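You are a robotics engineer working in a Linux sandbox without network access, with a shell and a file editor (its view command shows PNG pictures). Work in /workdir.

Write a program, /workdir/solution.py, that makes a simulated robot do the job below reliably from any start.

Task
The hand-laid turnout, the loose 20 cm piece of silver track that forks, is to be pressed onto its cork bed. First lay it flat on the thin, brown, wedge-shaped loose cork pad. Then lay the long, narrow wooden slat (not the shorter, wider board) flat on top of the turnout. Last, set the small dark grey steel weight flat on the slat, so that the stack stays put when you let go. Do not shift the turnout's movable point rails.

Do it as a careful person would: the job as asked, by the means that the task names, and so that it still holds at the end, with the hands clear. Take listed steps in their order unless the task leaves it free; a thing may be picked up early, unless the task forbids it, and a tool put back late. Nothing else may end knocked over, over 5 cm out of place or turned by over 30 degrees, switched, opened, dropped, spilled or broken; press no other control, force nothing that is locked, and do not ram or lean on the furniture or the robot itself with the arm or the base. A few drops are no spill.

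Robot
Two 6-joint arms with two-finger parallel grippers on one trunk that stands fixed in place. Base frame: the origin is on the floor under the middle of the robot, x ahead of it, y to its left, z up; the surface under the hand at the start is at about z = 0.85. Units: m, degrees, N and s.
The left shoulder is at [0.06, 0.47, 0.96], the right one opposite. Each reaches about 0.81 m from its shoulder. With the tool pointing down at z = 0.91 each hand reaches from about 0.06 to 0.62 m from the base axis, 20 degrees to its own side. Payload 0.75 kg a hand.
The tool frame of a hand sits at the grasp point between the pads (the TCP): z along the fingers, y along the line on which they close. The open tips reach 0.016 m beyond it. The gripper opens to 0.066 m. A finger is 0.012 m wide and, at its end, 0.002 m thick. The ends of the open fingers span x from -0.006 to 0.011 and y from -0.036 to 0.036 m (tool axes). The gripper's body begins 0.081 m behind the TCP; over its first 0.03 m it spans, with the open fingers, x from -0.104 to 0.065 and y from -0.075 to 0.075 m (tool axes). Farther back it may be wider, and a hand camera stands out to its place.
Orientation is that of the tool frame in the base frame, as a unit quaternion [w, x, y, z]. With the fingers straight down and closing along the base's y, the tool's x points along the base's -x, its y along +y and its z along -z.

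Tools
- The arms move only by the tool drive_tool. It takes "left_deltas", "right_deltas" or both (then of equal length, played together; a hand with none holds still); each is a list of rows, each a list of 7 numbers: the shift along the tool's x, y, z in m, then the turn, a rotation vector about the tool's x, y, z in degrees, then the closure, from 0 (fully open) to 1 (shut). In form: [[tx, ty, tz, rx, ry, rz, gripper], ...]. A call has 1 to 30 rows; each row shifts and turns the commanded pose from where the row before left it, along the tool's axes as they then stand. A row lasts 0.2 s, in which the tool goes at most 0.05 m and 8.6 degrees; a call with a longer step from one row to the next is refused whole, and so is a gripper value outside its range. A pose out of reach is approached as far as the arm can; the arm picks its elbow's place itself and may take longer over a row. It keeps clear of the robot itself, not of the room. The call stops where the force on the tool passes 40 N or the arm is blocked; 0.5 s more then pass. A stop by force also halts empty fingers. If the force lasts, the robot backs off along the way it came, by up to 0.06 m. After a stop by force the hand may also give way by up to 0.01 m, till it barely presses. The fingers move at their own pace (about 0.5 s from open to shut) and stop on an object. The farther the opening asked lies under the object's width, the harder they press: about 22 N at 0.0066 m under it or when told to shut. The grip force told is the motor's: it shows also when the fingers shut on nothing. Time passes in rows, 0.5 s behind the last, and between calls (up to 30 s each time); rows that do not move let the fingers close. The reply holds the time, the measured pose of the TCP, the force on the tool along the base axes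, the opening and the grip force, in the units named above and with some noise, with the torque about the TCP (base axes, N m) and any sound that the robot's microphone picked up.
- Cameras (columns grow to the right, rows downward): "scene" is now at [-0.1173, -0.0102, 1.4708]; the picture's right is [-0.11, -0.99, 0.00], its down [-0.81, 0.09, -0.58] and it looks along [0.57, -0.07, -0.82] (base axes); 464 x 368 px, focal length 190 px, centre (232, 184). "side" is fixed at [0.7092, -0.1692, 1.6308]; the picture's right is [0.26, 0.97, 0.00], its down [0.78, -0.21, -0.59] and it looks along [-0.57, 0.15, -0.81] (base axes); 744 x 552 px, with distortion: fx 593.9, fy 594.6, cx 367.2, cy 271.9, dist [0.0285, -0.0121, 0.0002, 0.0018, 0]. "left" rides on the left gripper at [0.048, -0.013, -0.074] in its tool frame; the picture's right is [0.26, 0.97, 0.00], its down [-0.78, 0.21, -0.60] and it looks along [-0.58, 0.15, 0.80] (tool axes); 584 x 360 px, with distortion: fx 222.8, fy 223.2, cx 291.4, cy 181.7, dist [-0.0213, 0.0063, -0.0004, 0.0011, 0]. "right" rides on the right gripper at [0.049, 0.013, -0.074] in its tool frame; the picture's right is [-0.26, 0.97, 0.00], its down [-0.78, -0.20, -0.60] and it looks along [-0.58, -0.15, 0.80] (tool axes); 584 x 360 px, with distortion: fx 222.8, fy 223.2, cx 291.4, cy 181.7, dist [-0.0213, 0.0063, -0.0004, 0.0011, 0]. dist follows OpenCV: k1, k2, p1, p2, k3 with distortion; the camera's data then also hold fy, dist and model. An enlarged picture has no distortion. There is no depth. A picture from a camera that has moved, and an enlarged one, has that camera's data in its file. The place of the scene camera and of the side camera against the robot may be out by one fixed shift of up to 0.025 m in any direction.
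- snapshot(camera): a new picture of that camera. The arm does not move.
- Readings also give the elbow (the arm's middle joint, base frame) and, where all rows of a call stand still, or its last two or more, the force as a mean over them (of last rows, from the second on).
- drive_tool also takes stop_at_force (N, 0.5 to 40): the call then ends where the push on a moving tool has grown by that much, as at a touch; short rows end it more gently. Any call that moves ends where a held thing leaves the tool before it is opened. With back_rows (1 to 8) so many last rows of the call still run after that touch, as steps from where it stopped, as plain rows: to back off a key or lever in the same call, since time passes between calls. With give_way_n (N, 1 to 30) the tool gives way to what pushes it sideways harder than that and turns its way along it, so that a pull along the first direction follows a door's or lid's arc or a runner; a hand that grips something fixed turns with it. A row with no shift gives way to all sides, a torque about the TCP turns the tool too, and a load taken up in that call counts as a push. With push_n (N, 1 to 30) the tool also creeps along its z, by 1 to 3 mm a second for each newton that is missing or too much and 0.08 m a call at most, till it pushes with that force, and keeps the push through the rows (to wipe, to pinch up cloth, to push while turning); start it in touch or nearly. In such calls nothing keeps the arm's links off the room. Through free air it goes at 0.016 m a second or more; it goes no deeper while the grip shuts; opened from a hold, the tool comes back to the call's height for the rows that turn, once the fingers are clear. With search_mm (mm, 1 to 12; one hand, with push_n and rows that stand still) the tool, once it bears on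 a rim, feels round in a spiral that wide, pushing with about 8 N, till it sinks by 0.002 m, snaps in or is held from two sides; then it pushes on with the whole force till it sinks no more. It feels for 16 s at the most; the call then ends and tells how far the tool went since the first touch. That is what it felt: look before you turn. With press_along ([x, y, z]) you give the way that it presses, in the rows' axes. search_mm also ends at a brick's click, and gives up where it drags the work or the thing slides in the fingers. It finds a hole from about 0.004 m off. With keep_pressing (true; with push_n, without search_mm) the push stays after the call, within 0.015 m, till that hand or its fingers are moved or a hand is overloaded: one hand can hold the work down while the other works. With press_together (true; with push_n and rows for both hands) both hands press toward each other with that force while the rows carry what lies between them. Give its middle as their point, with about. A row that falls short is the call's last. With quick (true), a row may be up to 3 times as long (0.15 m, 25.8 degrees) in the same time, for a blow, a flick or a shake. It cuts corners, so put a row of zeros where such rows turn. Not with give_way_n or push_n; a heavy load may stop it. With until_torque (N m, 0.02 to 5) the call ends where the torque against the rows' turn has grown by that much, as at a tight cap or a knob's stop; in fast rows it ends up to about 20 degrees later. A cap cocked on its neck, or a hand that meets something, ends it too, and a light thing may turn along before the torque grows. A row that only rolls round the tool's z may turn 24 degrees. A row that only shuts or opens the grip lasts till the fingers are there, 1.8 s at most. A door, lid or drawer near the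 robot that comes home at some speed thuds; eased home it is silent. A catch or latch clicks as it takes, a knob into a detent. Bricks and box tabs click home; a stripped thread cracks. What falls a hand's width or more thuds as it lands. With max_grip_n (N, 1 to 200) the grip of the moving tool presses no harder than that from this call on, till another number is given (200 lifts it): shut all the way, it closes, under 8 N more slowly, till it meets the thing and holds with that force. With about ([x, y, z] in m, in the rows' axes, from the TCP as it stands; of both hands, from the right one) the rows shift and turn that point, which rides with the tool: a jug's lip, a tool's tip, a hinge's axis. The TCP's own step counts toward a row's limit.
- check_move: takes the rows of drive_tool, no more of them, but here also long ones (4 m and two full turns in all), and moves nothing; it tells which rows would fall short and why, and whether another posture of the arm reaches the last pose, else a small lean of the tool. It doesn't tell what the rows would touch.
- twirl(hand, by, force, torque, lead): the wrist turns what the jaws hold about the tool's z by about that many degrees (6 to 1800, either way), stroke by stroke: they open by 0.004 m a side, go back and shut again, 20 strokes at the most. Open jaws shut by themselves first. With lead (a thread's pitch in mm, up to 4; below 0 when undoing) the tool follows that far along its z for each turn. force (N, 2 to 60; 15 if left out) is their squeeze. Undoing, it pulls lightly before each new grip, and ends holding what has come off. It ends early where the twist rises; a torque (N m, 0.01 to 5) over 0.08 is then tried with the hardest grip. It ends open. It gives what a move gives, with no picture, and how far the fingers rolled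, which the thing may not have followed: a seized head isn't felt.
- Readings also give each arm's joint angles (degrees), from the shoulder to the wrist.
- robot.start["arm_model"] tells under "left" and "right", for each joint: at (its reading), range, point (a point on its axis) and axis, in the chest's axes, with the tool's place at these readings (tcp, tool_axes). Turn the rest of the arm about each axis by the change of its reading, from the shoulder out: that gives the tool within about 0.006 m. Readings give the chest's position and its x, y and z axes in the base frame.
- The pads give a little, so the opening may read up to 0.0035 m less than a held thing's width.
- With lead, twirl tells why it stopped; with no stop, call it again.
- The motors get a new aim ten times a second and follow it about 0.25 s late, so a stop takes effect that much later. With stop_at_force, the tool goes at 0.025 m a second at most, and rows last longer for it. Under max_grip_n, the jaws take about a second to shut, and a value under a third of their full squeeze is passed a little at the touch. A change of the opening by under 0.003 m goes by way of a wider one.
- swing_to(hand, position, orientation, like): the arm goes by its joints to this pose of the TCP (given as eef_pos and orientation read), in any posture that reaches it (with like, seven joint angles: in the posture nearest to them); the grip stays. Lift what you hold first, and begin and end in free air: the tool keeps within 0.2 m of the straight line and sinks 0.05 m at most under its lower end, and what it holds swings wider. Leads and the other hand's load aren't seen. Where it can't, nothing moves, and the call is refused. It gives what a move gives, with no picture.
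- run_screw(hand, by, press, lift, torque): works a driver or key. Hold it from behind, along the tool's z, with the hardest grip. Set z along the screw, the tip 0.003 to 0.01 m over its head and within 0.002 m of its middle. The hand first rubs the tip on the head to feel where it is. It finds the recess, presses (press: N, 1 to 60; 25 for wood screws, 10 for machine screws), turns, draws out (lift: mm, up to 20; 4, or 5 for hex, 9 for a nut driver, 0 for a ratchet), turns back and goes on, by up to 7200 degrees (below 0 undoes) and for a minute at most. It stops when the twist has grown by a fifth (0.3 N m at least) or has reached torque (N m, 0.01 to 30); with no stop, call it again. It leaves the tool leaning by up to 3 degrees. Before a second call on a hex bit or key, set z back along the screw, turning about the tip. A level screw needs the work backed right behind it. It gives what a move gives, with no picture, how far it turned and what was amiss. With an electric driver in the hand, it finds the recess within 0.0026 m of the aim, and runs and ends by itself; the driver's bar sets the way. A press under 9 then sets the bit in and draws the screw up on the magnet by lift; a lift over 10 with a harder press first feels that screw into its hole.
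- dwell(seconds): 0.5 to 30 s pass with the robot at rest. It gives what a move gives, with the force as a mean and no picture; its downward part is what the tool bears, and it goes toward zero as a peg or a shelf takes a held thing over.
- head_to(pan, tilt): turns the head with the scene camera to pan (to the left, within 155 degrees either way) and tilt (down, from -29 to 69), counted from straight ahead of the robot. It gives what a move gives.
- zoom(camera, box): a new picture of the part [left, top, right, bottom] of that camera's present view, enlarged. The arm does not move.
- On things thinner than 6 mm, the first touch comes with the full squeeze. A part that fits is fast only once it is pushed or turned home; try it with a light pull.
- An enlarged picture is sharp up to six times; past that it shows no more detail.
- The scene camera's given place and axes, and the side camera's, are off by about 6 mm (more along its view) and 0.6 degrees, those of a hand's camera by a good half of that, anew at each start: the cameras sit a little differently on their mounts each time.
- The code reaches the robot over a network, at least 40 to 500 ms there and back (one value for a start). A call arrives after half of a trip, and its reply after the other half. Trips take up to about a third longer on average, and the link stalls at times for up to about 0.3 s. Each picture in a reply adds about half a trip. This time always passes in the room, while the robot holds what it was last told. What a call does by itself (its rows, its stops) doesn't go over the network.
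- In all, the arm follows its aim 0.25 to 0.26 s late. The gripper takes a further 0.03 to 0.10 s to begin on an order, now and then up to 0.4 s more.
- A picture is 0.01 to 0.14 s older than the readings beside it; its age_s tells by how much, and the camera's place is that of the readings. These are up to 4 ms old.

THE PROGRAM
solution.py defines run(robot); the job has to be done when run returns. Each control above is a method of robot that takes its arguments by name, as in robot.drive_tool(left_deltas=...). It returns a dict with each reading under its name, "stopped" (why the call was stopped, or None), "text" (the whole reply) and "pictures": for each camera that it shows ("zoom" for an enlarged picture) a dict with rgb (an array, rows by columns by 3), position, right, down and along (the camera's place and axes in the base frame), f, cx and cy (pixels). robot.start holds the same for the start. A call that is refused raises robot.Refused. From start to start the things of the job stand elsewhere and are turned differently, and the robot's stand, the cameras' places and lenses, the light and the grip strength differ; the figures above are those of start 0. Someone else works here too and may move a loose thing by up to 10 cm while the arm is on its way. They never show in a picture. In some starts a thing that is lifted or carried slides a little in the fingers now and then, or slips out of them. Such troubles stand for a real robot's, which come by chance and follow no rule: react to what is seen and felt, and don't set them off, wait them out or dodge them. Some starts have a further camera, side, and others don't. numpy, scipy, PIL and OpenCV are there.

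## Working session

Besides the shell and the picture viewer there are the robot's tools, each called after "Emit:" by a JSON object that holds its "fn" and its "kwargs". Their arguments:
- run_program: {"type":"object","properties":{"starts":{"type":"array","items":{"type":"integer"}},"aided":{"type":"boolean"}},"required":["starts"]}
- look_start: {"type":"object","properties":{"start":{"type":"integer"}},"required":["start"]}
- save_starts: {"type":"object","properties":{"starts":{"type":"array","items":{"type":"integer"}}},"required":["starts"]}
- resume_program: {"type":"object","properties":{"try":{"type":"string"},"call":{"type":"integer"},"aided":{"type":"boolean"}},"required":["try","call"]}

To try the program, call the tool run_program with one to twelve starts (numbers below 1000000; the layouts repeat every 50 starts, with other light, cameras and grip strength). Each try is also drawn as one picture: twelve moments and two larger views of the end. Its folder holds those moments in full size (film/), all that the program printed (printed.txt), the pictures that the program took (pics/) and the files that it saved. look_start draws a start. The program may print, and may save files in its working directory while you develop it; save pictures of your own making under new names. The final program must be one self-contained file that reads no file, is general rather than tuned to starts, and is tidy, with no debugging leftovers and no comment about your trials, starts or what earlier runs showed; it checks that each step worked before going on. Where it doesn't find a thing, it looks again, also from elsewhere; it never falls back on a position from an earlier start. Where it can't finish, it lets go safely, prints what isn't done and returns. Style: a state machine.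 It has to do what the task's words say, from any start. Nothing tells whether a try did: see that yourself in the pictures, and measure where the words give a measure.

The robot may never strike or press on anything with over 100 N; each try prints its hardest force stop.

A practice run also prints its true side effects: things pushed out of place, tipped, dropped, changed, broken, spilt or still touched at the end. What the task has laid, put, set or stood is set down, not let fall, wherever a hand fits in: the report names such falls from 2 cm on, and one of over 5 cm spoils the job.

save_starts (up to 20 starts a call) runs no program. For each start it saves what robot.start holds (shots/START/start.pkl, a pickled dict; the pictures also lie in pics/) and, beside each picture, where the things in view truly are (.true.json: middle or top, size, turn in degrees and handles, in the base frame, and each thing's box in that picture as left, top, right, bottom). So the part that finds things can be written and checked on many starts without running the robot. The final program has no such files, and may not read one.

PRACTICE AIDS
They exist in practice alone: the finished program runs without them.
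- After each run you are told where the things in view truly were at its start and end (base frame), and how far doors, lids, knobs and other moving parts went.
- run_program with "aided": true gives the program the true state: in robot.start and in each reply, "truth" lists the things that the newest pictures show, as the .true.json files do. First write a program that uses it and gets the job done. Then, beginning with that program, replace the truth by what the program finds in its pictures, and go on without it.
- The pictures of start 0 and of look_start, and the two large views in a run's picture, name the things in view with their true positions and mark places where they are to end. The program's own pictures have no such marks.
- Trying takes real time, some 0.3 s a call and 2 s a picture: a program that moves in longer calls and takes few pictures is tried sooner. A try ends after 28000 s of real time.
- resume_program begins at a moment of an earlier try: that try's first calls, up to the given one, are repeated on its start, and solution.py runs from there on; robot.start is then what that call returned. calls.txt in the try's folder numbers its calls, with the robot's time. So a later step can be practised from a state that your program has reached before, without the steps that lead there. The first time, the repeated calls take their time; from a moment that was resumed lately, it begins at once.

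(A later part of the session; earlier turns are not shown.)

```bash
cd /workdir; cat runs/006*/printed.txt; cat runs/006_start{4,5,6,7}/trace.txt
```

```text
real 125 {'swing_to': 8, 'head_to': 1, 'snapshot': 25, 'zoom': 2, 'drive_tool': 52}
real 118 {'swing_to': 9, 'head_to': 1, 'snapshot': 26, 'zoom': 3, 'drive_tool': 51}
real 122 {'swing_to': 8, 'head_to': 1, 'snapshot': 26, 'zoom': 3, 'drive_tool': 51}
real 134 {'swing_to': 9, 'head_to': 2, 'snapshot': 27, 'zoom': 4, 'drive_tool': 58}
real 134 {'swing_to': 9, 'head_to': 2, 'snapshot': 30, 'zoom': 3, 'drive_tool': 55}
real 133 {'swing_to': 10, 'head_to': 1, 'snapshot': 29, 'zoom': 3, 'drive_tool': 59}
real 125 {'swing_to': 8, 'head_to': 1, 'snapshot': 28, 'zoom': 3, 'drive_tool': 52}
real 130 {'swing_to': 9, 'head_to': 1, 'snapshot': 28, 'zoom': 3, 'drive_tool': 52}
real 117 {'swing_to': 9, 'head_to': 1, 'snapshot': 26, 'zoom': 3, 'drive_tool': 50}
real 128 {'swing_to': 8, 'head_to': 1, 'snapshot': 30, 'zoom': 3, 'drive_tool': 52}
real 124 {'swing_to': 8, 'head_to': 1, 'snapshot': 26, 'zoom': 3, 'drive_tool': 51}
real 125 {'swing_to': 8, 'head_to': 1, 'snapshot': 27, 'zoom': 3, 'drive_tool': 53}
r hand 0.1 pred [-0.34  0.16 -2.59] [ 0.2   0.13 -0.18] seen [ 1.3   0.99 -2.65] [ 0.12  0.27 -0.2 ] True 0.90 92348 lag [-0.24 -0.49 -0.2  -0.1  -1.32 -0.01] [0.2  2.5  2.61 0.33 0.3  0.2 ]
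r hand 0.045 pred [-0.41 -0.71 -1.66] [-0.56  0.06 -0.04] seen [-0.43 -0.76 -2.16] [-0.41  0.08 -0.03] True 0.89 54360 lag [-0.15 -0.49 -0.51 -0.1  -1.32 -0.01] [ 0.2   2.8   2.61 -0.04  0.77  0.2 ]
r hand 0.012 pred [-1.26 -1.55 -7.97] [-0.64  0.3  -0.03] seen [-1.16 -1.74 -8.52] [-0.69  0.32 -0.03] True 0.83 23770 lag [-0.15 -0.1   0.18 -0.21 -1.32 -0.01] [ 0.26  2.8   2.61 -0.04  0.33  0.2 ]
r cork 0.1 pred [0.22 1.8  3.49] [ 0.62 -0.07 -0.13] seen [-4.   -3.62  4.17] [ 0.54 -0.34 -0.09] True 0.90 82170 lag [-0.17 -0.32 -0.25 -0.14 -1.2  -0.01] [0.14 2.64 2.38 0.04 0.35 0.28]
r cork 0.045 pred [-0.78 -0.77 -5.61] [-0.61  0.28  0.18] seen [-0.29 -0.59 -6.72] [-0.56  0.37  0.17] True 0.90 41856 lag [-0.17  0.23 -0.09 -0.14 -1.2  -0.01] [0.18 2.64 2.38 0.04 0.29 0.13]
r cork 0.012 pred [ 0.82 -0.7  -0.94] [ 0.07 -0.    0.1 ] seen [ 0.73 -0.49 -0.99] [-0.05  0.02 -0.02] True 0.89 23160 lag [-0.17  0.24  0.1  -0.14 -1.2  -0.26] [0.18 2.64 2.38 0.04 0.05 0.13]
l wood 0.1 pred [ 0.6  0.6 -1.2] [0.15 0.17 0.19] seen [12.16  4.78  0.51] [ 1.26 -0.95 -1.63] True 0.87 73818 lag [-0.2   0.38 -0.2  -0.07 -0.1  -0.2 ] [0.12 2.5  0.66 0.1  0.42 0.32]
l wood 0.045 pred [-0.53 -1.12  0.71] [-0.08 -0.63 -0.26] seen [-1.35 -0.63 -0.23] [-0.03 -0.42 -0.07] True 0.84 49532 lag [ 0.06 -0.08  0.3  -0.3  -0.27 -0.11] [ 0.12  2.5   0.66  0.1  -0.27  0.32]
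l wood 0.012 pred [ 0.17 -0.92 -0.06] [-0.27  0.4   0.  ] seen [ 0.4  -0.75 -0.33] [-0.29  0.39  0.01] True 0.77 31296 lag [ 0.02  0.19 -0.08  0.18 -0.27 -0.11] [0.02 2.5  0.66 0.18 0.1  0.01]
l stee 0.1 pred [-0.89  1.11 -2.36] [ 0.31  0.33 -0.29] seen [ 0.58 -4.83 -1.26] [ 0.29  0.07 -0.42] True 0.92 77917 lag [-0.11  0.25 -0.08 -0.08 -0.04 -0.43] [ 0.02  2.92  0.9  -0.01  0.1   0.01]
l stee 0.045 pred [-2.15 -1.29  0.75] [-0.05 -0.04  0.23] seen [-1.93 -0.9   0.09] [-0.04  0.03  0.21] True 0.91 57889 lag [-0.11  0.02  0.19 -0.07 -0.04 -0.43] [ 0.29  2.92  0.9  -0.01  0.    0.07]
l stee 0.026 pred [ 0.15  0.56 -0.55] [0.16 0.12 0.26] seen [-0.06  0.51 -0.52] [0.11 0.24 0.29] True 0.91 45969 lag [-0.11  0.13  0.09 -0.16 -0.04 -0.43] [ 0.25  2.92  0.9  -0.01  0.19  0.3 ]
r hand 0.1 pred [-1.04  0.   -1.13] [0.12 0.07 0.07] seen [-1.68  0.95 -4.36] [0.15 0.23 0.05] True 0.92 75230 lag [-0.16 -0.07 -0.2  -0.1  -0.49 -0.23] [0.2  2.5  1.31 0.23 0.3  0.2 ]
r hand 0.045 pred [ 0.72 -1.08 -3.13] [-0.44  0.21 -0.24] seen [-0.35 -2.71 -3.83] [-0.32  0.23 -0.36] True 0.88 47169 lag [-0.16  0.33 -0.31 -0.1  -0.49 -0.23] [0.06 2.5  1.31 0.04 0.47 0.2 ]
r hand 0.012 pred [-0.95 -0.11 -1.04] [ 0.13 -0.03  0.23] seen [-1.17 -0.72 -1.45] [-0.01 -0.14  0.26] True 0.81 24575 lag [-0.1   0.18  0.18 -0.1  -0.49 -0.23] [0.06 2.5  1.31 0.09 0.02 0.01]
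r cork 0.1 pred [0.68 0.5  1.03] [ 0.15  0.16 -0.37] seen [ 1.01 -2.43  0.63] [ 0.24  0.23 -0.48] True 0.92 70906 lag [-0.1   0.18 -0.19 -0.12 -0.28 -0.23] [0.18 2.75 0.76 0.09 0.29 0.3 ]
r cork 0.045 pred [ 0.98 -0.32 -0.47] [ 0.17 -0.04  0.26] seen [ 0.61 -1.36 -0.94] [0.18 0.09 0.18] True 0.90 53215 lag [-0.27  0.22 -0.14 -0.12 -0.28 -0.23] [0.18 2.75 0.76 0.2  0.06 0.3 ]
r cork 0.012 pred [-0.63  0.08 -0.32] [0.14 0.06 0.19] seen [-1.13 -0.45 -0.8 ] [0.08 0.04 0.18] True 0.88 29836 lag [-0.27  0.14  0.03 -0.12 -0.28 -0.51] [ 0.18  2.75  0.76  0.37 -0.1   0.3 ]
l wood 0.1 pred [-1.4   1.35 -1.03] [-0.16 -0.35 -0.11] seen [ 2.68 -1.94 -1.06] [-0.29 -0.32  0.  ] True 0.82 71643 lag [-0.18 -0.56 -0.2  -0.12 -0.54 -0.2 ] [ 0.2   2.5   1.83  0.1  -0.54  0.13]
l wood 0.045 pred [-4.01  2.13 -5.63] [ 0.73  1.2  -0.23] seen [-4.39  2.97 -7.14] [ 0.82  1.2  -0.16] True 0.82 52504 lag [-0.18  0.01  0.22 -0.12 -0.54 -0.2 ] [ 0.2   2.5   1.83  0.1  -0.06  0.13]
l wood 0.012 pred [ 0.43 -0.19 -0.34] [ 0.25  0.21 -0.15] seen [ 0.7   0.08 -0.61] [ 0.23  0.18 -0.16] True 0.78 35116 lag [-0.18  0.35 -0.18 -0.12 -0.54 -0.3 ] [0.2  2.5  1.83 0.03 0.37 0.13]
l stee 0.1 pred [-1.59  0.84  1.33] [ 0.13 -0.36 -0.11] seen [ 0.14 -0.36  2.15] [ 0.1  -0.23 -0.29] True 0.89 85259 lag [ 0.1  -0.09 -0.18 -0.24  0.01  0.08] [0.2  2.85 0.99 0.05 0.37 0.13]
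l stee 0.045 pred [ 0.71  1.94 -2.06] [ 0.09  0.33 -0.02] seen [ 0.93  2.58 -2.64] [0.09 0.24 0.13] True 0.88 47015 lag [-0.13 -0.04  0.17  0.11  0.01 -0.2 ] [-0.13  2.85  0.99  0.11  0.23  0.13]
l stee 0.026 pred [ 0.71 -0.16  0.44] [-0.24 -0.12  0.26] seen [0.7  0.16 0.17] [-0.09 -0.04  0.18] True 0.85 33607 lag [-0.2  -0.16  0.27  0.11 -0.03 -0.02] [-0.13  2.85  0.99  0.12 -0.03  0.13]
r hand 0.1 pred [ 0.5  0.2 -2.5] [-0.46  0.34 -0.11] seen [ 7.41 17.41  9.78] [3.6  3.13 0.29] True 0.86 80261 lag [-0.25  0.86 -0.26 -0.1   0.7  -0.13] [ 0.2   2.5  -0.26  0.1   0.7   0.2 ]
r hand 0.045 pred [-0.18  1.26 -1.28] [ 0.52 -0.12  0.2 ] seen [-2.24 -0.4  -2.76] [ 0.3  -0.04  0.42] True 0.83 46544 lag [-0.22  0.86  0.26 -0.1  -0.18 -0.33] [ 0.2   2.36  0.26  0.28 -0.18  0.2 ]
r hand 0.012 pred [1.89 0.41 7.22] [ 0.26 -0.41 -0.15] seen [2.05 0.36 6.48] [ 0.34 -0.29 -0.17] True 0.79 30200 lag [-0.22  0.46 -0.35 -0.1  -0.18 -0.2 ] [0.13 2.36 0.26 0.07 0.43 0.2 ]
r cork 0.1 pred [ 0.18  0.82 -3.37] [-0.19  0.34 -0.  ] seen [4.83 1.91 1.79] [-0.29  0.5  -0.12] True 0.87 58960 lag [-0.1   0.46 -0.43 -0.1  -0.66 -0.19] [0.16 2.87 1.37 0.07 0.34 0.2 ]
r cork 0.045 pred [-0.59 -1.1   0.06] [-0.05 -0.14 -0.52] seen [-1.05 -0.64 -1.75] [-0.18  0.03 -0.49] True 0.83 44396 lag [-0.09  0.16 -0.07 -0.1  -0.66  0.4 ] [ 0.16  2.87  1.37 -0.07  0.16  0.4 ]
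r cork 0.012 pred [ 0.72 -0.92  0.54] [0.01 0.01 0.11] seen [ 0.82 -1.22 -0.32] [ 0.04 -0.1   0.25] True 0.66 24716 lag [-0.09  0.08 -0.09 -0.08 -0.66  0.1 ] [-0.02  2.87  1.37 -0.07  0.25  0.1 ]
l wood 0.1 pred [-0.39 -0.58 -1.01] [0.11 0.04 0.33] seen [ 3.59  2.58 -2.16] [-0.14  0.07  0.12] True 0.89 58200 lag [-0.09  0.22 -0.2  -0.15 -0.13 -0.2 ] [0.2  2.5  0.82 0.1  0.3  0.23]
l wood 0.045 pred [-0.02  1.17 -1.52] [0.21 0.28 0.02] seen [-1.06  2.71 -2.23] [-0.01  0.33  0.04] True 0.86 40519 lag [-0.2   0.42 -0.22 -0.15 -0.13 -0.29] [0.2  2.5  0.82 0.1  0.48 0.23]
l wood 0.012 pred [-0.19 -0.62  0.75] [ 0.08 -0.25  0.05] seen [-0.24 -0.86 -0.01] [ 0.32 -0.25  0.16] True 0.81 28063 lag [-0.04  0.3  -0.18 -0.15 -0.13  0.  ] [ 0.2   2.5   0.82 -0.13  0.41  0.23]
l stee 0.1 pred [ 1.07 -0.31 -1.44] [-0.34  0.07  0.02] seen [-0.39  7.23 -1.08] [-0.62 -0.27  0.01] True 0.91 66630 lag [-0.23  0.3  -0.18 -0.   -0.29 -0.22] [ 0.08  2.55  0.74 -0.    0.41  0.26]
l stee 0.045 pred [-0.42 -0.88 -0.91] [-0.13  0.03 -0.05] seen [-0.61 -0.86 -0.87] [-0.27  0.09 -0.11] True 0.88 40267 lag [-0.17  0.4  -0.15 -0.02 -0.29 -0.24] [ 0.08  2.55  0.74 -0.    0.19  0.26]
l stee 0.026 pred [-0.71  0.08 -0.53] [-0.05 -0.05 -0.11] seen [-0.81  0.21 -0.65] [ 0.03 -0.04 -0.15] True 0.86 30728 lag [-0.17  0.3   0.12 -0.02 -0.29 -0.28] [ 0.08  2.55  0.74 -0.02 -0.05  0.26]
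r hand 0.1 pred [-2.3 -1.1 -1.1] [-0.34  0.34 -0.11] seen [-0.43  1.59  6.7 ] [2.18 2.8  1.23] True 0.88 81328 lag [-0.1  -0.12 -0.2  -0.1  -0.03  0.03] [0.2  2.5  1.45 0.1  0.3  0.2 ]
r hand 0.045 pred [ 1.28 -0.06 -5.34] [-0.32  0.03  0.05] seen [ 0.38 -0.97 -6.76] [-0.33  0.06  0.12] True 0.87 45892 lag [-0.16  0.44 -0.3  -0.1  -0.03 -0.07] [ 0.2   2.5   1.45 -0.05  0.07  0.2 ]
r hand 0.012 pred [-0.73  0.47  0.03] [-0.24  0.16 -0.11] seen [-0.79  0.45 -0.55] [-0.22  0.1  -0.07] True 0.83 26311 lag [-0.16  0.68 -0.79 -0.09 -0.03  0.13] [ 0.2   2.5   1.45 -0.05  0.59  0.2 ]
r cork 0.1 pred [-3.81 -1.77 -6.55] [-0.4   0.33 -0.3 ] seen [-2.72 -4.56 -4.  ] [-0.49  0.47 -0.3 ] True 0.91 82881 lag [-0.16  1.53  0.54 -0.09 -0.2   0.11] [ 0.42  2.51  0.54 -0.   -0.2   0.67]
r cork 0.045 pred [-0.25  2.28 10.03] [ 1.14 -0.75  0.41] seen [-0.65  2.59  8.77] [ 1.14 -0.79  0.44] True 0.89 61137 lag [ 0.05 -0.08  0.37 -0.09 -0.2   0.11] [ 0.42  2.51  0.54 -0.   -0.08  0.67]
r cork 0.012 pred [-0.25  0.22 -0.09] [-0.07  0.16 -0.1 ] seen [-0.68  0.14 -0.97] [ 0.02  0.13 -0.12] True 0.86 32203 lag [ 0.05  0.03  0.25 -0.09 -0.2   0.17] [ 0.43  2.51  0.54 -0.    0.1   0.67]
l wood 0.1 pred [ 1.31 -1.13 -1.19] [ 0.07 -0.15 -0.09] seen [ 0.69  4.27 -2.34] [-0.21 -0.09 -0.04] True 0.93 62187 lag [-0.11  0.49 -0.2  -0.1  -0.1  -0.17] [0.2  2.5  0.57 0.1  0.13 0.2 ]
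l wood 0.045 pred [ 0.    1.37 -0.06] [-0.11  0.03 -0.15] seen [-0.09  1.88 -0.95] [-0.12 -0.03 -0.08] True 0.91 46394 lag [-0.31  0.3   0.06 -0.1  -0.1  -0.56] [ 0.2   2.5   0.57  0.21 -0.01  0.2 ]
l wood 0.012 pred [ 0.07 -1.22 -1.18] [-0.11 -0.03 -0.07] seen [ 0.08 -1.49 -0.79] [-0.1  -0.07 -0.1 ] True 0.87 29070 lag [-0.22  0.51  0.03 -0.1  -0.25 -0.57] [ 0.2   2.5   0.57  0.21 -0.25  0.2 ]
l stee 0.1 pred [-2.61  0.53  2.9 ] [-0.05 -0.1  -0.  ] seen [ 2.73 -6.48  7.24] [ 0.08 -0.07  0.06] True 0.91 54363 lag [-0.06 -1.03  0.03 -0.1  -1.36 -0.57] [-0.06  2.87  3.65  0.21 -0.22  0.35]
l stee 0.045 pred [-4.31  0.68  2.94] [ 0.22  0.26 -0.36] seen [-3.87  1.06  1.06] [ 0.06 -0.22 -0.51] True 0.86 33379 lag [-0.06 -1.03  0.92 -0.1  -1.36 -0.57] [0.19 2.16 3.65 0.21 0.02 0.1 ]
l stee 0.026 pred [ -0.2    1.8  -11.08] [0.73 0.76 0.43] seen [ -0.09   1.81 -10.87] [1.08 1.27 0.55] True 0.82 24188 lag [-0.06 -0.08  1.09 -0.09 -1.36 -0.27] [ 0.07  2.16  3.65  0.21 -0.14  0.1 ]
```

```bash
cd /workdir; ls; ls src runs; cat src/a_base.py
```

```text
base0.py
kin0.py
pics
runs
shots
solution.py
src
start0
survey.py
t1.py
t2.py
t3.py
t4.py
v
vis0.py
runs:
003_start0
004_start0
004_start1
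004_start2
005_start3
006_start10
006_start11
006_start12
006_start13
006_start14
006_start15
006_start4
006_start5
006_start6
006_start7
006_start8
006_start9

src:
a_base.py
b_arm.py
dev.py
x_collect.py
import cv2
import numpy as np
from scipy.optimize import least_squares
from scipy.spatial.transform import Rotation

BENCH_Z = 0.85
TIP = 0.016                            # fingertips beyond the TCP
FULL_OPENING = 0.066


# ---------------------------------------------------------------- poses (4 x 4 matrices)

def pose(position=(0, 0, 0), rotation=np.eye(3)):
    matrix = np.eye(4)
    matrix[:3, :3], matrix[:3, 3] = rotation, position
    return matrix


def turn(vector):
    """Rotation matrix of a rotation vector in degrees."""
    return cv2.Rodrigues(np.radians(np.array(vector, float)))[0]


def turn_vector(rotation):
    return Rotation.from_matrix(rotation).as_rotvec(degrees=True)


def level_pose(x, y, z, yaw):
    return pose((x, y, z), turn((0, 0, yaw)))


def yaw_of(matrix):
    return np.degrees(np.arctan2(matrix[1, 0], matrix[0, 0]))


def wrap(angle, period=360):
    return (angle + period / 2) % period - period / 2


def raised(matrix, height):
    return pose((0, 0, height)) @ matrix


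def carry(matrix, points):
    return np.asarray(points, float) @ matrix[:3, :3].T + matrix[:3, 3]


def inverse(matrix):
    return np.linalg.inv(matrix)


def gap(a, b):
    """Shift (m) and turn (degrees) that lead from pose a to pose b."""
    return b[:3, 3] - a[:3, 3], turn_vector(b[:3, :3] @ a[:3, :3].T)


def between(a, b, share):
    shift, spin = gap(a, b)
    return pose(a[:3, 3] + share * shift, turn(share * spin) @ a[:3, :3])


FINGERS_DOWN = pose(rotation=np.diag([-1.0, 1.0, -1.0]))


# ---------------------------------------------------------------- pictures

def blur(image, sigma):
    return cv2.GaussianBlur(image, (0, 0), sigma)


def masked_blur(image, mask, sigma):
    mask = mask.astype(np.float32)
    return blur(image * mask, sigma) / (blur(mask, sigma) + 1e-4)


def disc(radius):
    return cv2.getStructuringElement(cv2.MORPH_ELLIPSE, (2 * radius + 1, 2 * radius + 1))


def shrink(mask, radius):
    return cv2.erode(mask.astype(np.uint8), disc(radius)) > 0


def grow(mask, radius):
    return cv2.dilate(mask.astype(np.uint8), disc(radius)) > 0


def plane_points(frame, xs, ys):
    """A grid in the xy plane of a frame: rows run along x, columns along y."""
    x, y = np.meshgrid(xs, ys, indexing="ij")
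    return carry(frame, np.stack([x, y, np.zeros_like(x)], -1))


class View:
    """A picture, as logarithms of its colours, with the camera that took it."""

    def __init__(self, picture):
        self.log = np.log(np.asarray(picture["rgb"], np.float32) + 4)
        axes = np.array([picture["right"], picture["down"], picture["along"]], float).T
        self.pose = pose(picture["position"], Rotation.from_matrix(axes).as_matrix())
        self.focal = np.array([picture["f"], picture.get("fy", picture["f"])], float)
        self.centre = np.array([picture["cx"], picture["cy"]], float) - 0.5
        self.distortion = np.array(picture.get("dist", np.zeros(5)), float)
        self.clear = np.ones(self.log.shape[:2], bool)

    @property
    def eye(self):
        return self.pose[:3, 3]

    def project(self, points):
        local = carry(inverse(self.pose), points)
        depth = np.maximum(local[..., 2], 1e-3)
        x, y = local[..., 0] / depth, local[..., 1] / depth
        k1, k2, p1, p2, k3 = self.distortion
        r = np.minimum(x * x + y * y, 4)
        gain = 1 + r * (k1 + r * (k2 + r * k3))
        bent = [x * gain + 2 * p1 * x * y + p2 * (r + 2 * x * x),
                y * gain + 2 * p2 * x * y + p1 * (r + 2 * y * y)]
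        return np.stack(bent, -1) * self.focal + self.centre

    def sample(self, points, image, mask):
        """The image at a grid of points in space, and which of them lie inside the mask."""
        pixels = self.project(points).astype(np.float32)
        values = cv2.remap(image, pixels, None, cv2.INTER_LINEAR, borderMode=cv2.BORDER_REPLICATE)
        return values, cv2.remap(mask.astype(np.float32), pixels, None, cv2.INTER_LINEAR) > 0.99


def bare_wood(log, valid):
    """Pixels that have the colour of the bench top and lie on no sharp edge."""
    log = blur(log, 0.8)
    light, warmth = log.mean(2), log[..., 0] - log[..., 2]
    top = np.percentile(light[valid], 85)
    usual = np.median(warmth[valid & (light > top - 0.3)])
    slope = np.hypot(cv2.Sobel(light, -1, 1, 0), cv2.Sobel(light, -1, 0, 1)) / 8
    wood = valid & (light > top - 0.7) & (warmth > usual - 0.22) & (warmth < usual + 0.3)
    return shrink(wood & (slope < 0.05), 2)


def grain(grey, mask, sigma):
    """The wood's fine pattern, freed from lighting and contrast."""
    detail = (masked_blur(grey, mask, sigma) - masked_blur(grey, mask, 3 * sigma)) * mask
    return detail / (np.sqrt(masked_blur(detail * detail, mask, 6 * sigma)) + 0.003)


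def pose_jacobian(rays, slope_x, slope_y):
    """How a picture laid onto the bench changes as its camera shifts and turns."""
    shift = np.stack([slope_x, slope_y, -(slope_x * rays[:, 0] + slope_y * rays[:, 1]) / rays[:, 2]], 1)
    return np.hstack([shift, np.cross(rays, shift)])


class BenchMap:
    """The bench top seen from above. Its grain tells where a hand's camera truly is."""

    XS = np.arange(0.12, 0.70, 0.001)
    YS = np.arange(-0.50, 0.52, 0.001)

    def __init__(self, views):
        self.views, self.eye = views, views[0].eye.copy()
        self.points = plane_points(pose((0, 0, BENCH_Z)), self.XS, self.YS)
        total, weights = 0, 0
        for view in views:
            colours, seen = view.sample(self.points, view.log, view.clear)
            weight = cv2.distanceTransform(seen.astype(np.uint8), cv2.DIST_L2, 3) ** 2
            total, weights = total + colours * weight[..., None], weights + weight
        self.log = total / (weights[..., None] + 1e-6)
        self.seen = weights > 0
        self.wood = bare_wood(self.log, self.seen)
        self.grey = self.log.mean(2)

    def _window(self, view, cell):
        """Points, grey values and wood mask of the map under a camera, in cells of `cell` mm."""
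        height = view.eye[2] - BENCH_Z
        middle = view.eye - 0.6 * height * view.pose[:3, 2] / view.pose[2, 2]
        reach = min(0.3, 1.7 * height)
        spans = []
        for axis, centre in zip((self.XS, self.YS), middle):
            first, last = np.searchsorted(axis, (centre - reach, centre + reach))
            spans.append(slice(first, last - (last - first) % cell))
        parts = [layer[tuple(spans)].astype(np.float32) for layer in (self.points, self.grey, self.wood)]
        points, grey, wood = [cv2.resize(part, None, fx=1 / cell, fy=1 / cell, interpolation=cv2.INTER_AREA)
                              for part in parts]
        return points, grey, wood > 0.99

    @staticmethod
    def _lay(view, grey, wood, points):
        """A hand's picture laid onto the bench, without the parts that are too far off to be sharp."""
        values, valid = view.sample(points, grey, wood)
        rays = points - view.eye
        footprint = np.linalg.norm(rays, axis=2) * (rays @ view.pose[:3, 2]) / -rays[..., 2] / view.focal[0]
        return values, valid & (footprint < 0.004)

    def _search(self, view, grey, wood):
        """Moves the view to where its grain fits best, within 6 cm and 6 degrees."""
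        cell, margin = 3, 20
        points, map_grey, map_wood = self._window(view, cell)
        pattern = np.pad(grain(map_grey, map_wood, 1.5), margin)
        start, best = view.pose, (-1, view.pose)
        for yaw in (-6, -3, 0, 3, 6):
            view.pose = pose(start[:3, 3], turn((0, 0, yaw)) @ start[:3, :3])
            values, valid = self._lay(view, blur(grey, 1), wood, points)
            patch = grain(values, valid, 1.5)
            energy = cv2.matchTemplate(pattern ** 2, valid.astype(np.float32), cv2.TM_CCORR)
            score = cv2.matchTemplate(pattern, patch, cv2.TM_CCORR) / np.sqrt((energy + 10) * ((patch ** 2).sum() + 10))
            row, column = np.unravel_index(score.argmax(), score.shape)
            if score.max() > best[0]:
                best = score.max(), pose(np.array([row - margin, column - margin, 0]) * cell / 1000) @ view.pose
        view.pose = best[1]

    def register(self, view, search=False):
        """Corrects the view's pose by the grain.

        Returns the normal equations of the last step, or None if the grain does not match. Their
        unknowns are the camera's shift and turn and the tilt of the camera that made the map.
        """
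        grey, wood = view.log.mean(2), bare_wood(view.log, view.clear)
        if search:
            self._search(view, grey, wood)
        for cell, sigma in ((3, 1.3), (2, 1.0), (1, 1.1)):
            points, map_grey, map_wood = self._window(view, cell)
            smooth = blur(grey, max(0.3, 0.27e-3 * cell * view.focal[0] / (view.eye[2] - BENCH_Z)))
            for _ in range(8):
                values, valid = self._lay(view, smooth, wood, points)
                valid &= map_wood
                used = shrink(valid, 1)
                if used.sum() * cell ** 2 < 2000:
                    return None
                seen, known = grain(values, valid, sigma), grain(map_grey, valid, sigma)
                slopes = [cv2.Sobel(seen + known, -1, dx, 1 - dx)[used] / (0.016 * cell) for dx in (0, 1)]
                jacobian = np.hstack([pose_jacobian(points[used] - view.eye, *slopes),
                                      -pose_jacobian(points[used] - self.eye, *slopes)[:, 3:5]])
                weighted = jacobian / (0.1 + masked_blur((seen - known) ** 2, valid, 4)[used, None])
                matrix, vector = weighted.T @ jacobian, weighted.T @ (seen - known)[used]
                step = 1.5 * np.linalg.solve(matrix[:6, :6], vector[:6])
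                if np.abs(step[:3]).max() > 0.02:
                    return None
                view.pose = pose(view.eye + step[:3], turn(np.degrees(step[3:])) @ view.pose[:3, :3])
                if np.abs(step[:3]).max() < 5e-5 * cell and np.abs(step[3:]).max() < 3e-4 * cell:
                    break
        self.quality = np.corrcoef(seen[used], known[used])[0, 1], used.sum()
        return (matrix, vector) if self.quality[0] > 0.45 else None


def camera_tilt(equations):
    """The turn of the map's camera that makes the map agree best with several registered views."""
    matrix, vector = np.eye(2) / np.radians(0.2) ** 2, np.zeros(2)
    for full, right in equations:
        coupling = full[6:, :6] @ np.linalg.inv(full[:6, :6])
        matrix += full[6:, 6:] - coupling @ full[:6, 6:]
        vector += right[6:] - coupling @ right[:6]
    return np.append(1.3 * np.degrees(np.linalg.solve(matrix, vector)), 0)
```

```bash
cd /workdir; cat src/b_arm.py; cat src/dev.py; cat src/x_collect.py
```

```text
# ---------------------------------------------------------------- arms

class Trouble(Exception):
    """A step did not work out; the job goes on from a fresh look at the bench."""


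class Chain:
    """The kinematics of one arm, in its six moving joints (degrees)."""

    JOINTS = [0, 1, 3, 4, 5, 6]

    def __init__(self, model, chest):
        self.rest = np.array(model["at"])[self.JOINTS]
        self.limits = np.array(model["range"])[self.JOINTS]
        self.points = carry(chest, model["point"])[self.JOINTS]
        axes = np.array(model["axis"])[self.JOINTS] @ chest[:3, :3].T
        self.axes = axes / np.linalg.norm(axes, axis=1)[:, None]
        self.tool = chest @ pose(model["tcp"], Rotation.from_matrix(np.array(model["tool_axes"]).T).as_matrix())

    def _links(self, joints):
        links = [np.eye(4)]
        for axis, point, angle in zip(self.axes, self.points, joints - self.rest):
            rotation = turn(axis * angle)
            links.append(links[-1] @ pose(point - rotation @ point, rotation))
        return links

    def forward(self, joints):
        return self._links(joints)[-1] @ self.tool

    def solve(self, target, joints):
        """The joints nearest to the given ones that reach the target, or come as near as they can."""
        joints = np.array(joints, float)
        for _ in range(30):
            links = self._links(joints)
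            tool = links[-1] @ self.tool
            shift, spin = gap(tool, target)
            if np.abs(shift).max() < 1e-5 and np.abs(spin).max() < 2e-3:
                break
            axes = np.array([link[:3, :3] @ axis for link, axis in zip(links, self.axes)])
            levers = tool[:3, 3] - [carry(link, point) for link, point in zip(links, self.points)]
            jacobian = np.vstack([np.cross(axes, levers).T, axes.T])
            error = np.append(np.degrees(shift), spin)
            step = np.linalg.solve(jacobian.T @ jacobian + 1e-6 * np.eye(6), jacobian.T @ error)
            joints += step * min(1, 25 / np.abs(step).max())
            joints[2] = max(joints[2], 19)
        return joints


class Arm:
    """One arm, steered by where its hand truly is on the bench map.

    Each picture of the hand's camera refines the model of the joints' offsets. Friction holds
    each joint back by a lag that depends on the way it turns; the commands lead by that lag.
    """

    MODEL_SPREAD = np.array([2.0] * 6 + [0.002] * 3 + [0.3] * 3 + [0.015, 0.015, 0.003] + [0.3, 0.3, 0.6])
    DEAD_BAND = np.array([0.05, 0.04, 0.06, 0.12, 0.08, 0.15])

    def __init__(self, robot, side):
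        start = robot.start
        self.robot, self.side = robot, side
        self.chain = Chain(start["arm_model"][side],
                           pose(start["chest position"], np.array(start["chest axes"]).T))
        self.shoulder = self.chain.points[1]
        self.lag = np.array([[-0.2, 0.1, -0.2, -0.1, -0.1, -0.2], [0.2, 2.5, 0.8, 0.1, 0.3, 0.2]])
        self.closure = 0.0
        self.sightings = []
        self.model, self.nudge = np.zeros(18), np.eye(4)
        self.tip = TIP
        self._read(start)
        self.aim = self.joints.copy()
        self.mount = inverse(self.reading) @ View(start["pictures"][side]).pose

    def _read(self, reply):
        w, x, y, z = reply[self.side + "_orientation"]
        self.reading = pose(reply[self.side + "_eef_pos"], Rotation.from_quat([x, y, z, w]).as_matrix())
        self.joints = self.chain.solve(self.reading, np.array(reply[self.side + "_joint angles"])[Chain.JOINTS])
        self.opening = reply[self.side + "_gripper_width"]

    # ---- where the hand is

    @staticmethod
    def _frames(model):
        """The map's pose against the robot and the camera's against its drawn place."""
        middle = np.array([0.35, 0, BENCH_Z])
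        rotation = turn(model[15:18])
        return pose(middle + model[12:15] - rotation @ middle, rotation), pose(model[6:9], turn(model[9:12]))

    def _predict(self, model, joints):
        outer, inner = self._frames(model)
        return outer @ self.chain.forward(joints + model[:6]) @ inner

    @property
    def hand(self):
        return self.nudge @ self._predict(self.model, self.joints)

    def joints_for(self, hand, near):
        outer, inner = self._frames(self.model)
        target = inverse(self.nudge @ outer) @ hand @ inverse(inner)
        return self.chain.solve(target, near + self.model[:6]) - self.model[:6]

    def learn(self, view):
        """Takes in a registered picture of the hand's camera, made at the present joints."""
        hand = view.pose @ inverse(self.mount)
        self.sightings = [(joints, seen) for joints, seen in self.sightings[-11:]
                          if np.abs(joints - self.joints).max() > 3] + [(self.joints, hand)]

        def misfit(scaled):
            gaps = [gap(self._predict(scaled * self.MODEL_SPREAD, joints), seen) for joints, seen in self.sightings]
            return np.concatenate([scaled] + [np.append(shift / 0.0005, spin / 0.12) for shift, spin in gaps])

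        self.model = least_squares(misfit, self.model / self.MODEL_SPREAD, max_nfev=4).x * self.MODEL_SPREAD
        self.nudge = hand @ inverse(self._predict(self.model, self.joints))

    def look(self, bench):
        """A picture of the hand's camera with its true pose; None if the bench is not recognised."""
        view = View(self.robot.snapshot(camera=self.side)["pictures"][self.side])
        for search in (False, True):
            view.pose = self.hand @ self.mount
            if bench.register(view, search):
                self.learn(view)
                return view
        return None

    # ---- moving

    def _drive(self, aims, **options):
        """Sends one row for each set of commanded joints."""
        rows, last = [], self.chain.forward(self.aim)
        for aim in aims:
            goal = self.chain.forward(aim)
            shift, spin = gap(last, goal)
            count = int(max(np.linalg.norm(shift) / 0.048, np.linalg.norm(spin) / 8.4)) + 1
            for step in [between(last, goal, (k + 1) / count) for k in range(count)]:
                delta = inverse(last) @ step
                rows.append([*map(float, delta[:3, 3]), *map(float, turn_vector(delta[:3, :3])), self.closure])
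                last = step
        for first in range(0, len(rows), 30):
            reply = self.robot.drive_tool(**{self.side + "_deltas": rows[first:first + 30]}, **options)
            self._read(reply)
            if reply["stopped"]:
                self.aim = self.joints.copy()
                raise Trouble(f"{self.side} arm: {reply['stopped']}")
        self.aim = aims[-1]

    def _load(self, hand):
        """Each joint's lag against its usual one: the shoulder's grows with the reach."""
        return np.array([1, np.linalg.norm((hand[:3, 3] - self.shoulder)[:2]) / 0.5, 1, 1, 1, 1])

    def follow(self, hands, free=True):
        """Leads the hand through the poses, a row each. In free air it also learns the lags."""
        joints, aim, way, aims = self.joints, self.aim, np.zeros(6), []
        for hand in hands:
            goal = self.joints_for(hand, joints)
            moving = np.abs(goal - joints) > self.DEAD_BAND
            way = np.where(moving, np.sign(goal - joints), 0.5 * way)
            aim = np.where(moving, goal - self._load(hand) * np.where(way > 0, *self.lag), aim)
            joints = np.where(moving, goal, joints)
            aims.append(aim)
        self._drive(aims + aims[-1:])
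        if free:
            lag = (self.joints - self.aim) / self._load(self.hand)
            self.lag = np.where([way > 0.3, way < -0.3], lag, self.lag)
            self.lag = np.array([np.minimum(self.lag[0], lag), np.maximum(self.lag[1], lag)])

    def move(self, goal, step=0.025, free=True):
        """A straight move; the wrist turns the way that its joint allows."""
        start = self.hand
        yaws = [yaw_of(hand @ FINGERS_DOWN) for hand in (start, goal)]
        swing = min((wrap(yaws[1] - yaws[0]) + extra for extra in (0, -360, 360)),
                    key=lambda angle: abs(self.wrist_angle(goal[:3, 3], yaws[0] + angle, start)))
        unturned = pose(goal[:3, 3], turn((0, 0, -swing)) @ goal[:3, :3])
        shift, lean = gap(start, unturned)
        count = int(max(np.linalg.norm(shift) / step, np.linalg.norm(lean) / 4, abs(swing) / 7)) + 1
        hands = []
        for share in np.arange(1, count + 1) / count:
            hand = between(start, unturned, share)
            hands.append(pose(hand[:3, 3], turn((0, 0, share * swing)) @ hand[:3, :3]))
        self.follow(hands, free)

    def wrist_angle(self, position, yaw, start):
        """Roughly the last joint's angle after the hand has gone from `start` to a place and yaw."""
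        bearings = [np.degrees(np.arctan2(*(place - self.shoulder)[1::-1])) for place in (start[:3, 3], position)]
        change = (bearings[1] - bearings[0]) - (yaw - yaw_of(start @ FINGERS_DOWN))
        return self.joints[5] + change * (1 if self.side == "right" else -1)

    def swing(self, target):
        """A joint move in free air to a pose given as the readings give it."""
        x, y, z, w = Rotation.from_matrix(target[:3, :3]).as_quat()
        like = np.insert(self.chain.solve(target, self.chain.rest), 2, 0)
        self._read(self.robot.swing_to(hand=self.side, position=[float(v) for v in target[:3, 3]],
                                       orientation=[float(v) for v in (w, x, y, z)],
                                       like=[float(v) for v in like]))
        self.aim = self.chain.solve(target, self.joints)

    def set_opening(self, opening, **options):
        self.closure = float(np.clip(1 - opening / FULL_OPENING, 0, 1))
        self._drive([self.aim], **options)


import pickle, time
class Recorder:
    def __init__(s, robot):
        s.t0 = time.time(); s.T = {}; s._r = robot; s.start = robot.start; s.Refused = robot.Refused; s.log = [('start', {}, robot.start)]
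    def __getattr__(s, name):
        def call(**k):
            t = time.time(); o = getattr(s._r, name)(**k); s.T[name] = s.T.get(name, 0) + time.time() - t; s.log.append((name, k, o)); return o
        return call
    def save(s): print('real', round(time.time() - s.t0), {k: round(v) for k, v in s.T.items()}); pickle.dump(s.log, open('log.pkl', 'wb'))
np.set_printoptions(suppress=True, linewidth=200, precision=2)

def survey(robot):
    whole = View(robot.snapshot(camera='scene')['pictures']['scene'])
    size = np.array(whole.log.shape[1::-1]) * whole.focal[0] / 740
    views=[]
    for y in (0.215, -0.205):
        c = whole.project([0.37, y, BENCH_Z])
        views.append(View(robot.zoom(camera='scene', box=[int(v) for v in (*(c - size / 2), *(c + size / 2))])['pictures']['zoom']))
    return views
def run(robot):
    robot = Recorder(robot)
    try:
        arms = {s: Arm(robot, s) for s in ('left', 'right')}
        first = {s: (View(robot.start['pictures'][s]), arms[s].joints) for s in arms}
        park = {s: level_pose(0.26, y, 1.12, 0) @ FINGERS_DOWN for s, y in (('left', .37), ('right', -.37))}
        for s in arms: arms[s].swing(park[s])
        robot.head_to(pan=0, tilt=52)
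        views = survey(robot)
        T = {t['name']: t for t in robot.log[-3][2]['truth']}
        bench = BenchMap(views)
        for s, (v, q) in first.items():
            ok = bench.register(v, True)
            if ok:
                now, arms[s].joints = arms[s].joints, q; arms[s].learn(v); arms[s].joints = now
        for s, names in (('right', ['hand-laid turnout', 'cork turnout pad']), ('left', ['wooden slat', 'steel gluing weight'])):
            a = arms[s]
            for n in names:
                c = np.array(T[n]['centre']); yaw = 0 if n[0] == 'h' else wrap(T[n]['yaw'], 180)
                d = c[:2] - a.shoulder[:2]; r = np.linalg.norm(d)
                if r > 0.565: c[:2] -= d / r * (r - 0.565)
                c += a.model[12:15]
                for z in (0.10, 0.045, 0.026 if n[0] == 's' else 0.012):
                    goal = level_pose(c[0], c[1], BENCH_Z + TIP + z, yaw) @ FINGERS_DOWN
                    a.closure = 0.25
                    a.move(goal); e0 = gap(goal, a.hand)
                    v = a.look(bench); e1 = gap(goal, a.hand)
                    open('trace.txt','a').write(' '.join(map(str,(s[0], n[:4], z, 'pred', e0[0] * 1e3, e0[1], 'seen', e1[0] * 1e3, e1[1], v is not None, '%.2f %d' % bench.quality, 'lag', a.lag[0], a.lag[1])))+'\n')
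                a.move(raised(goal, 0.08))
            a.swing(park[s])
    finally:
        robot.save()
```

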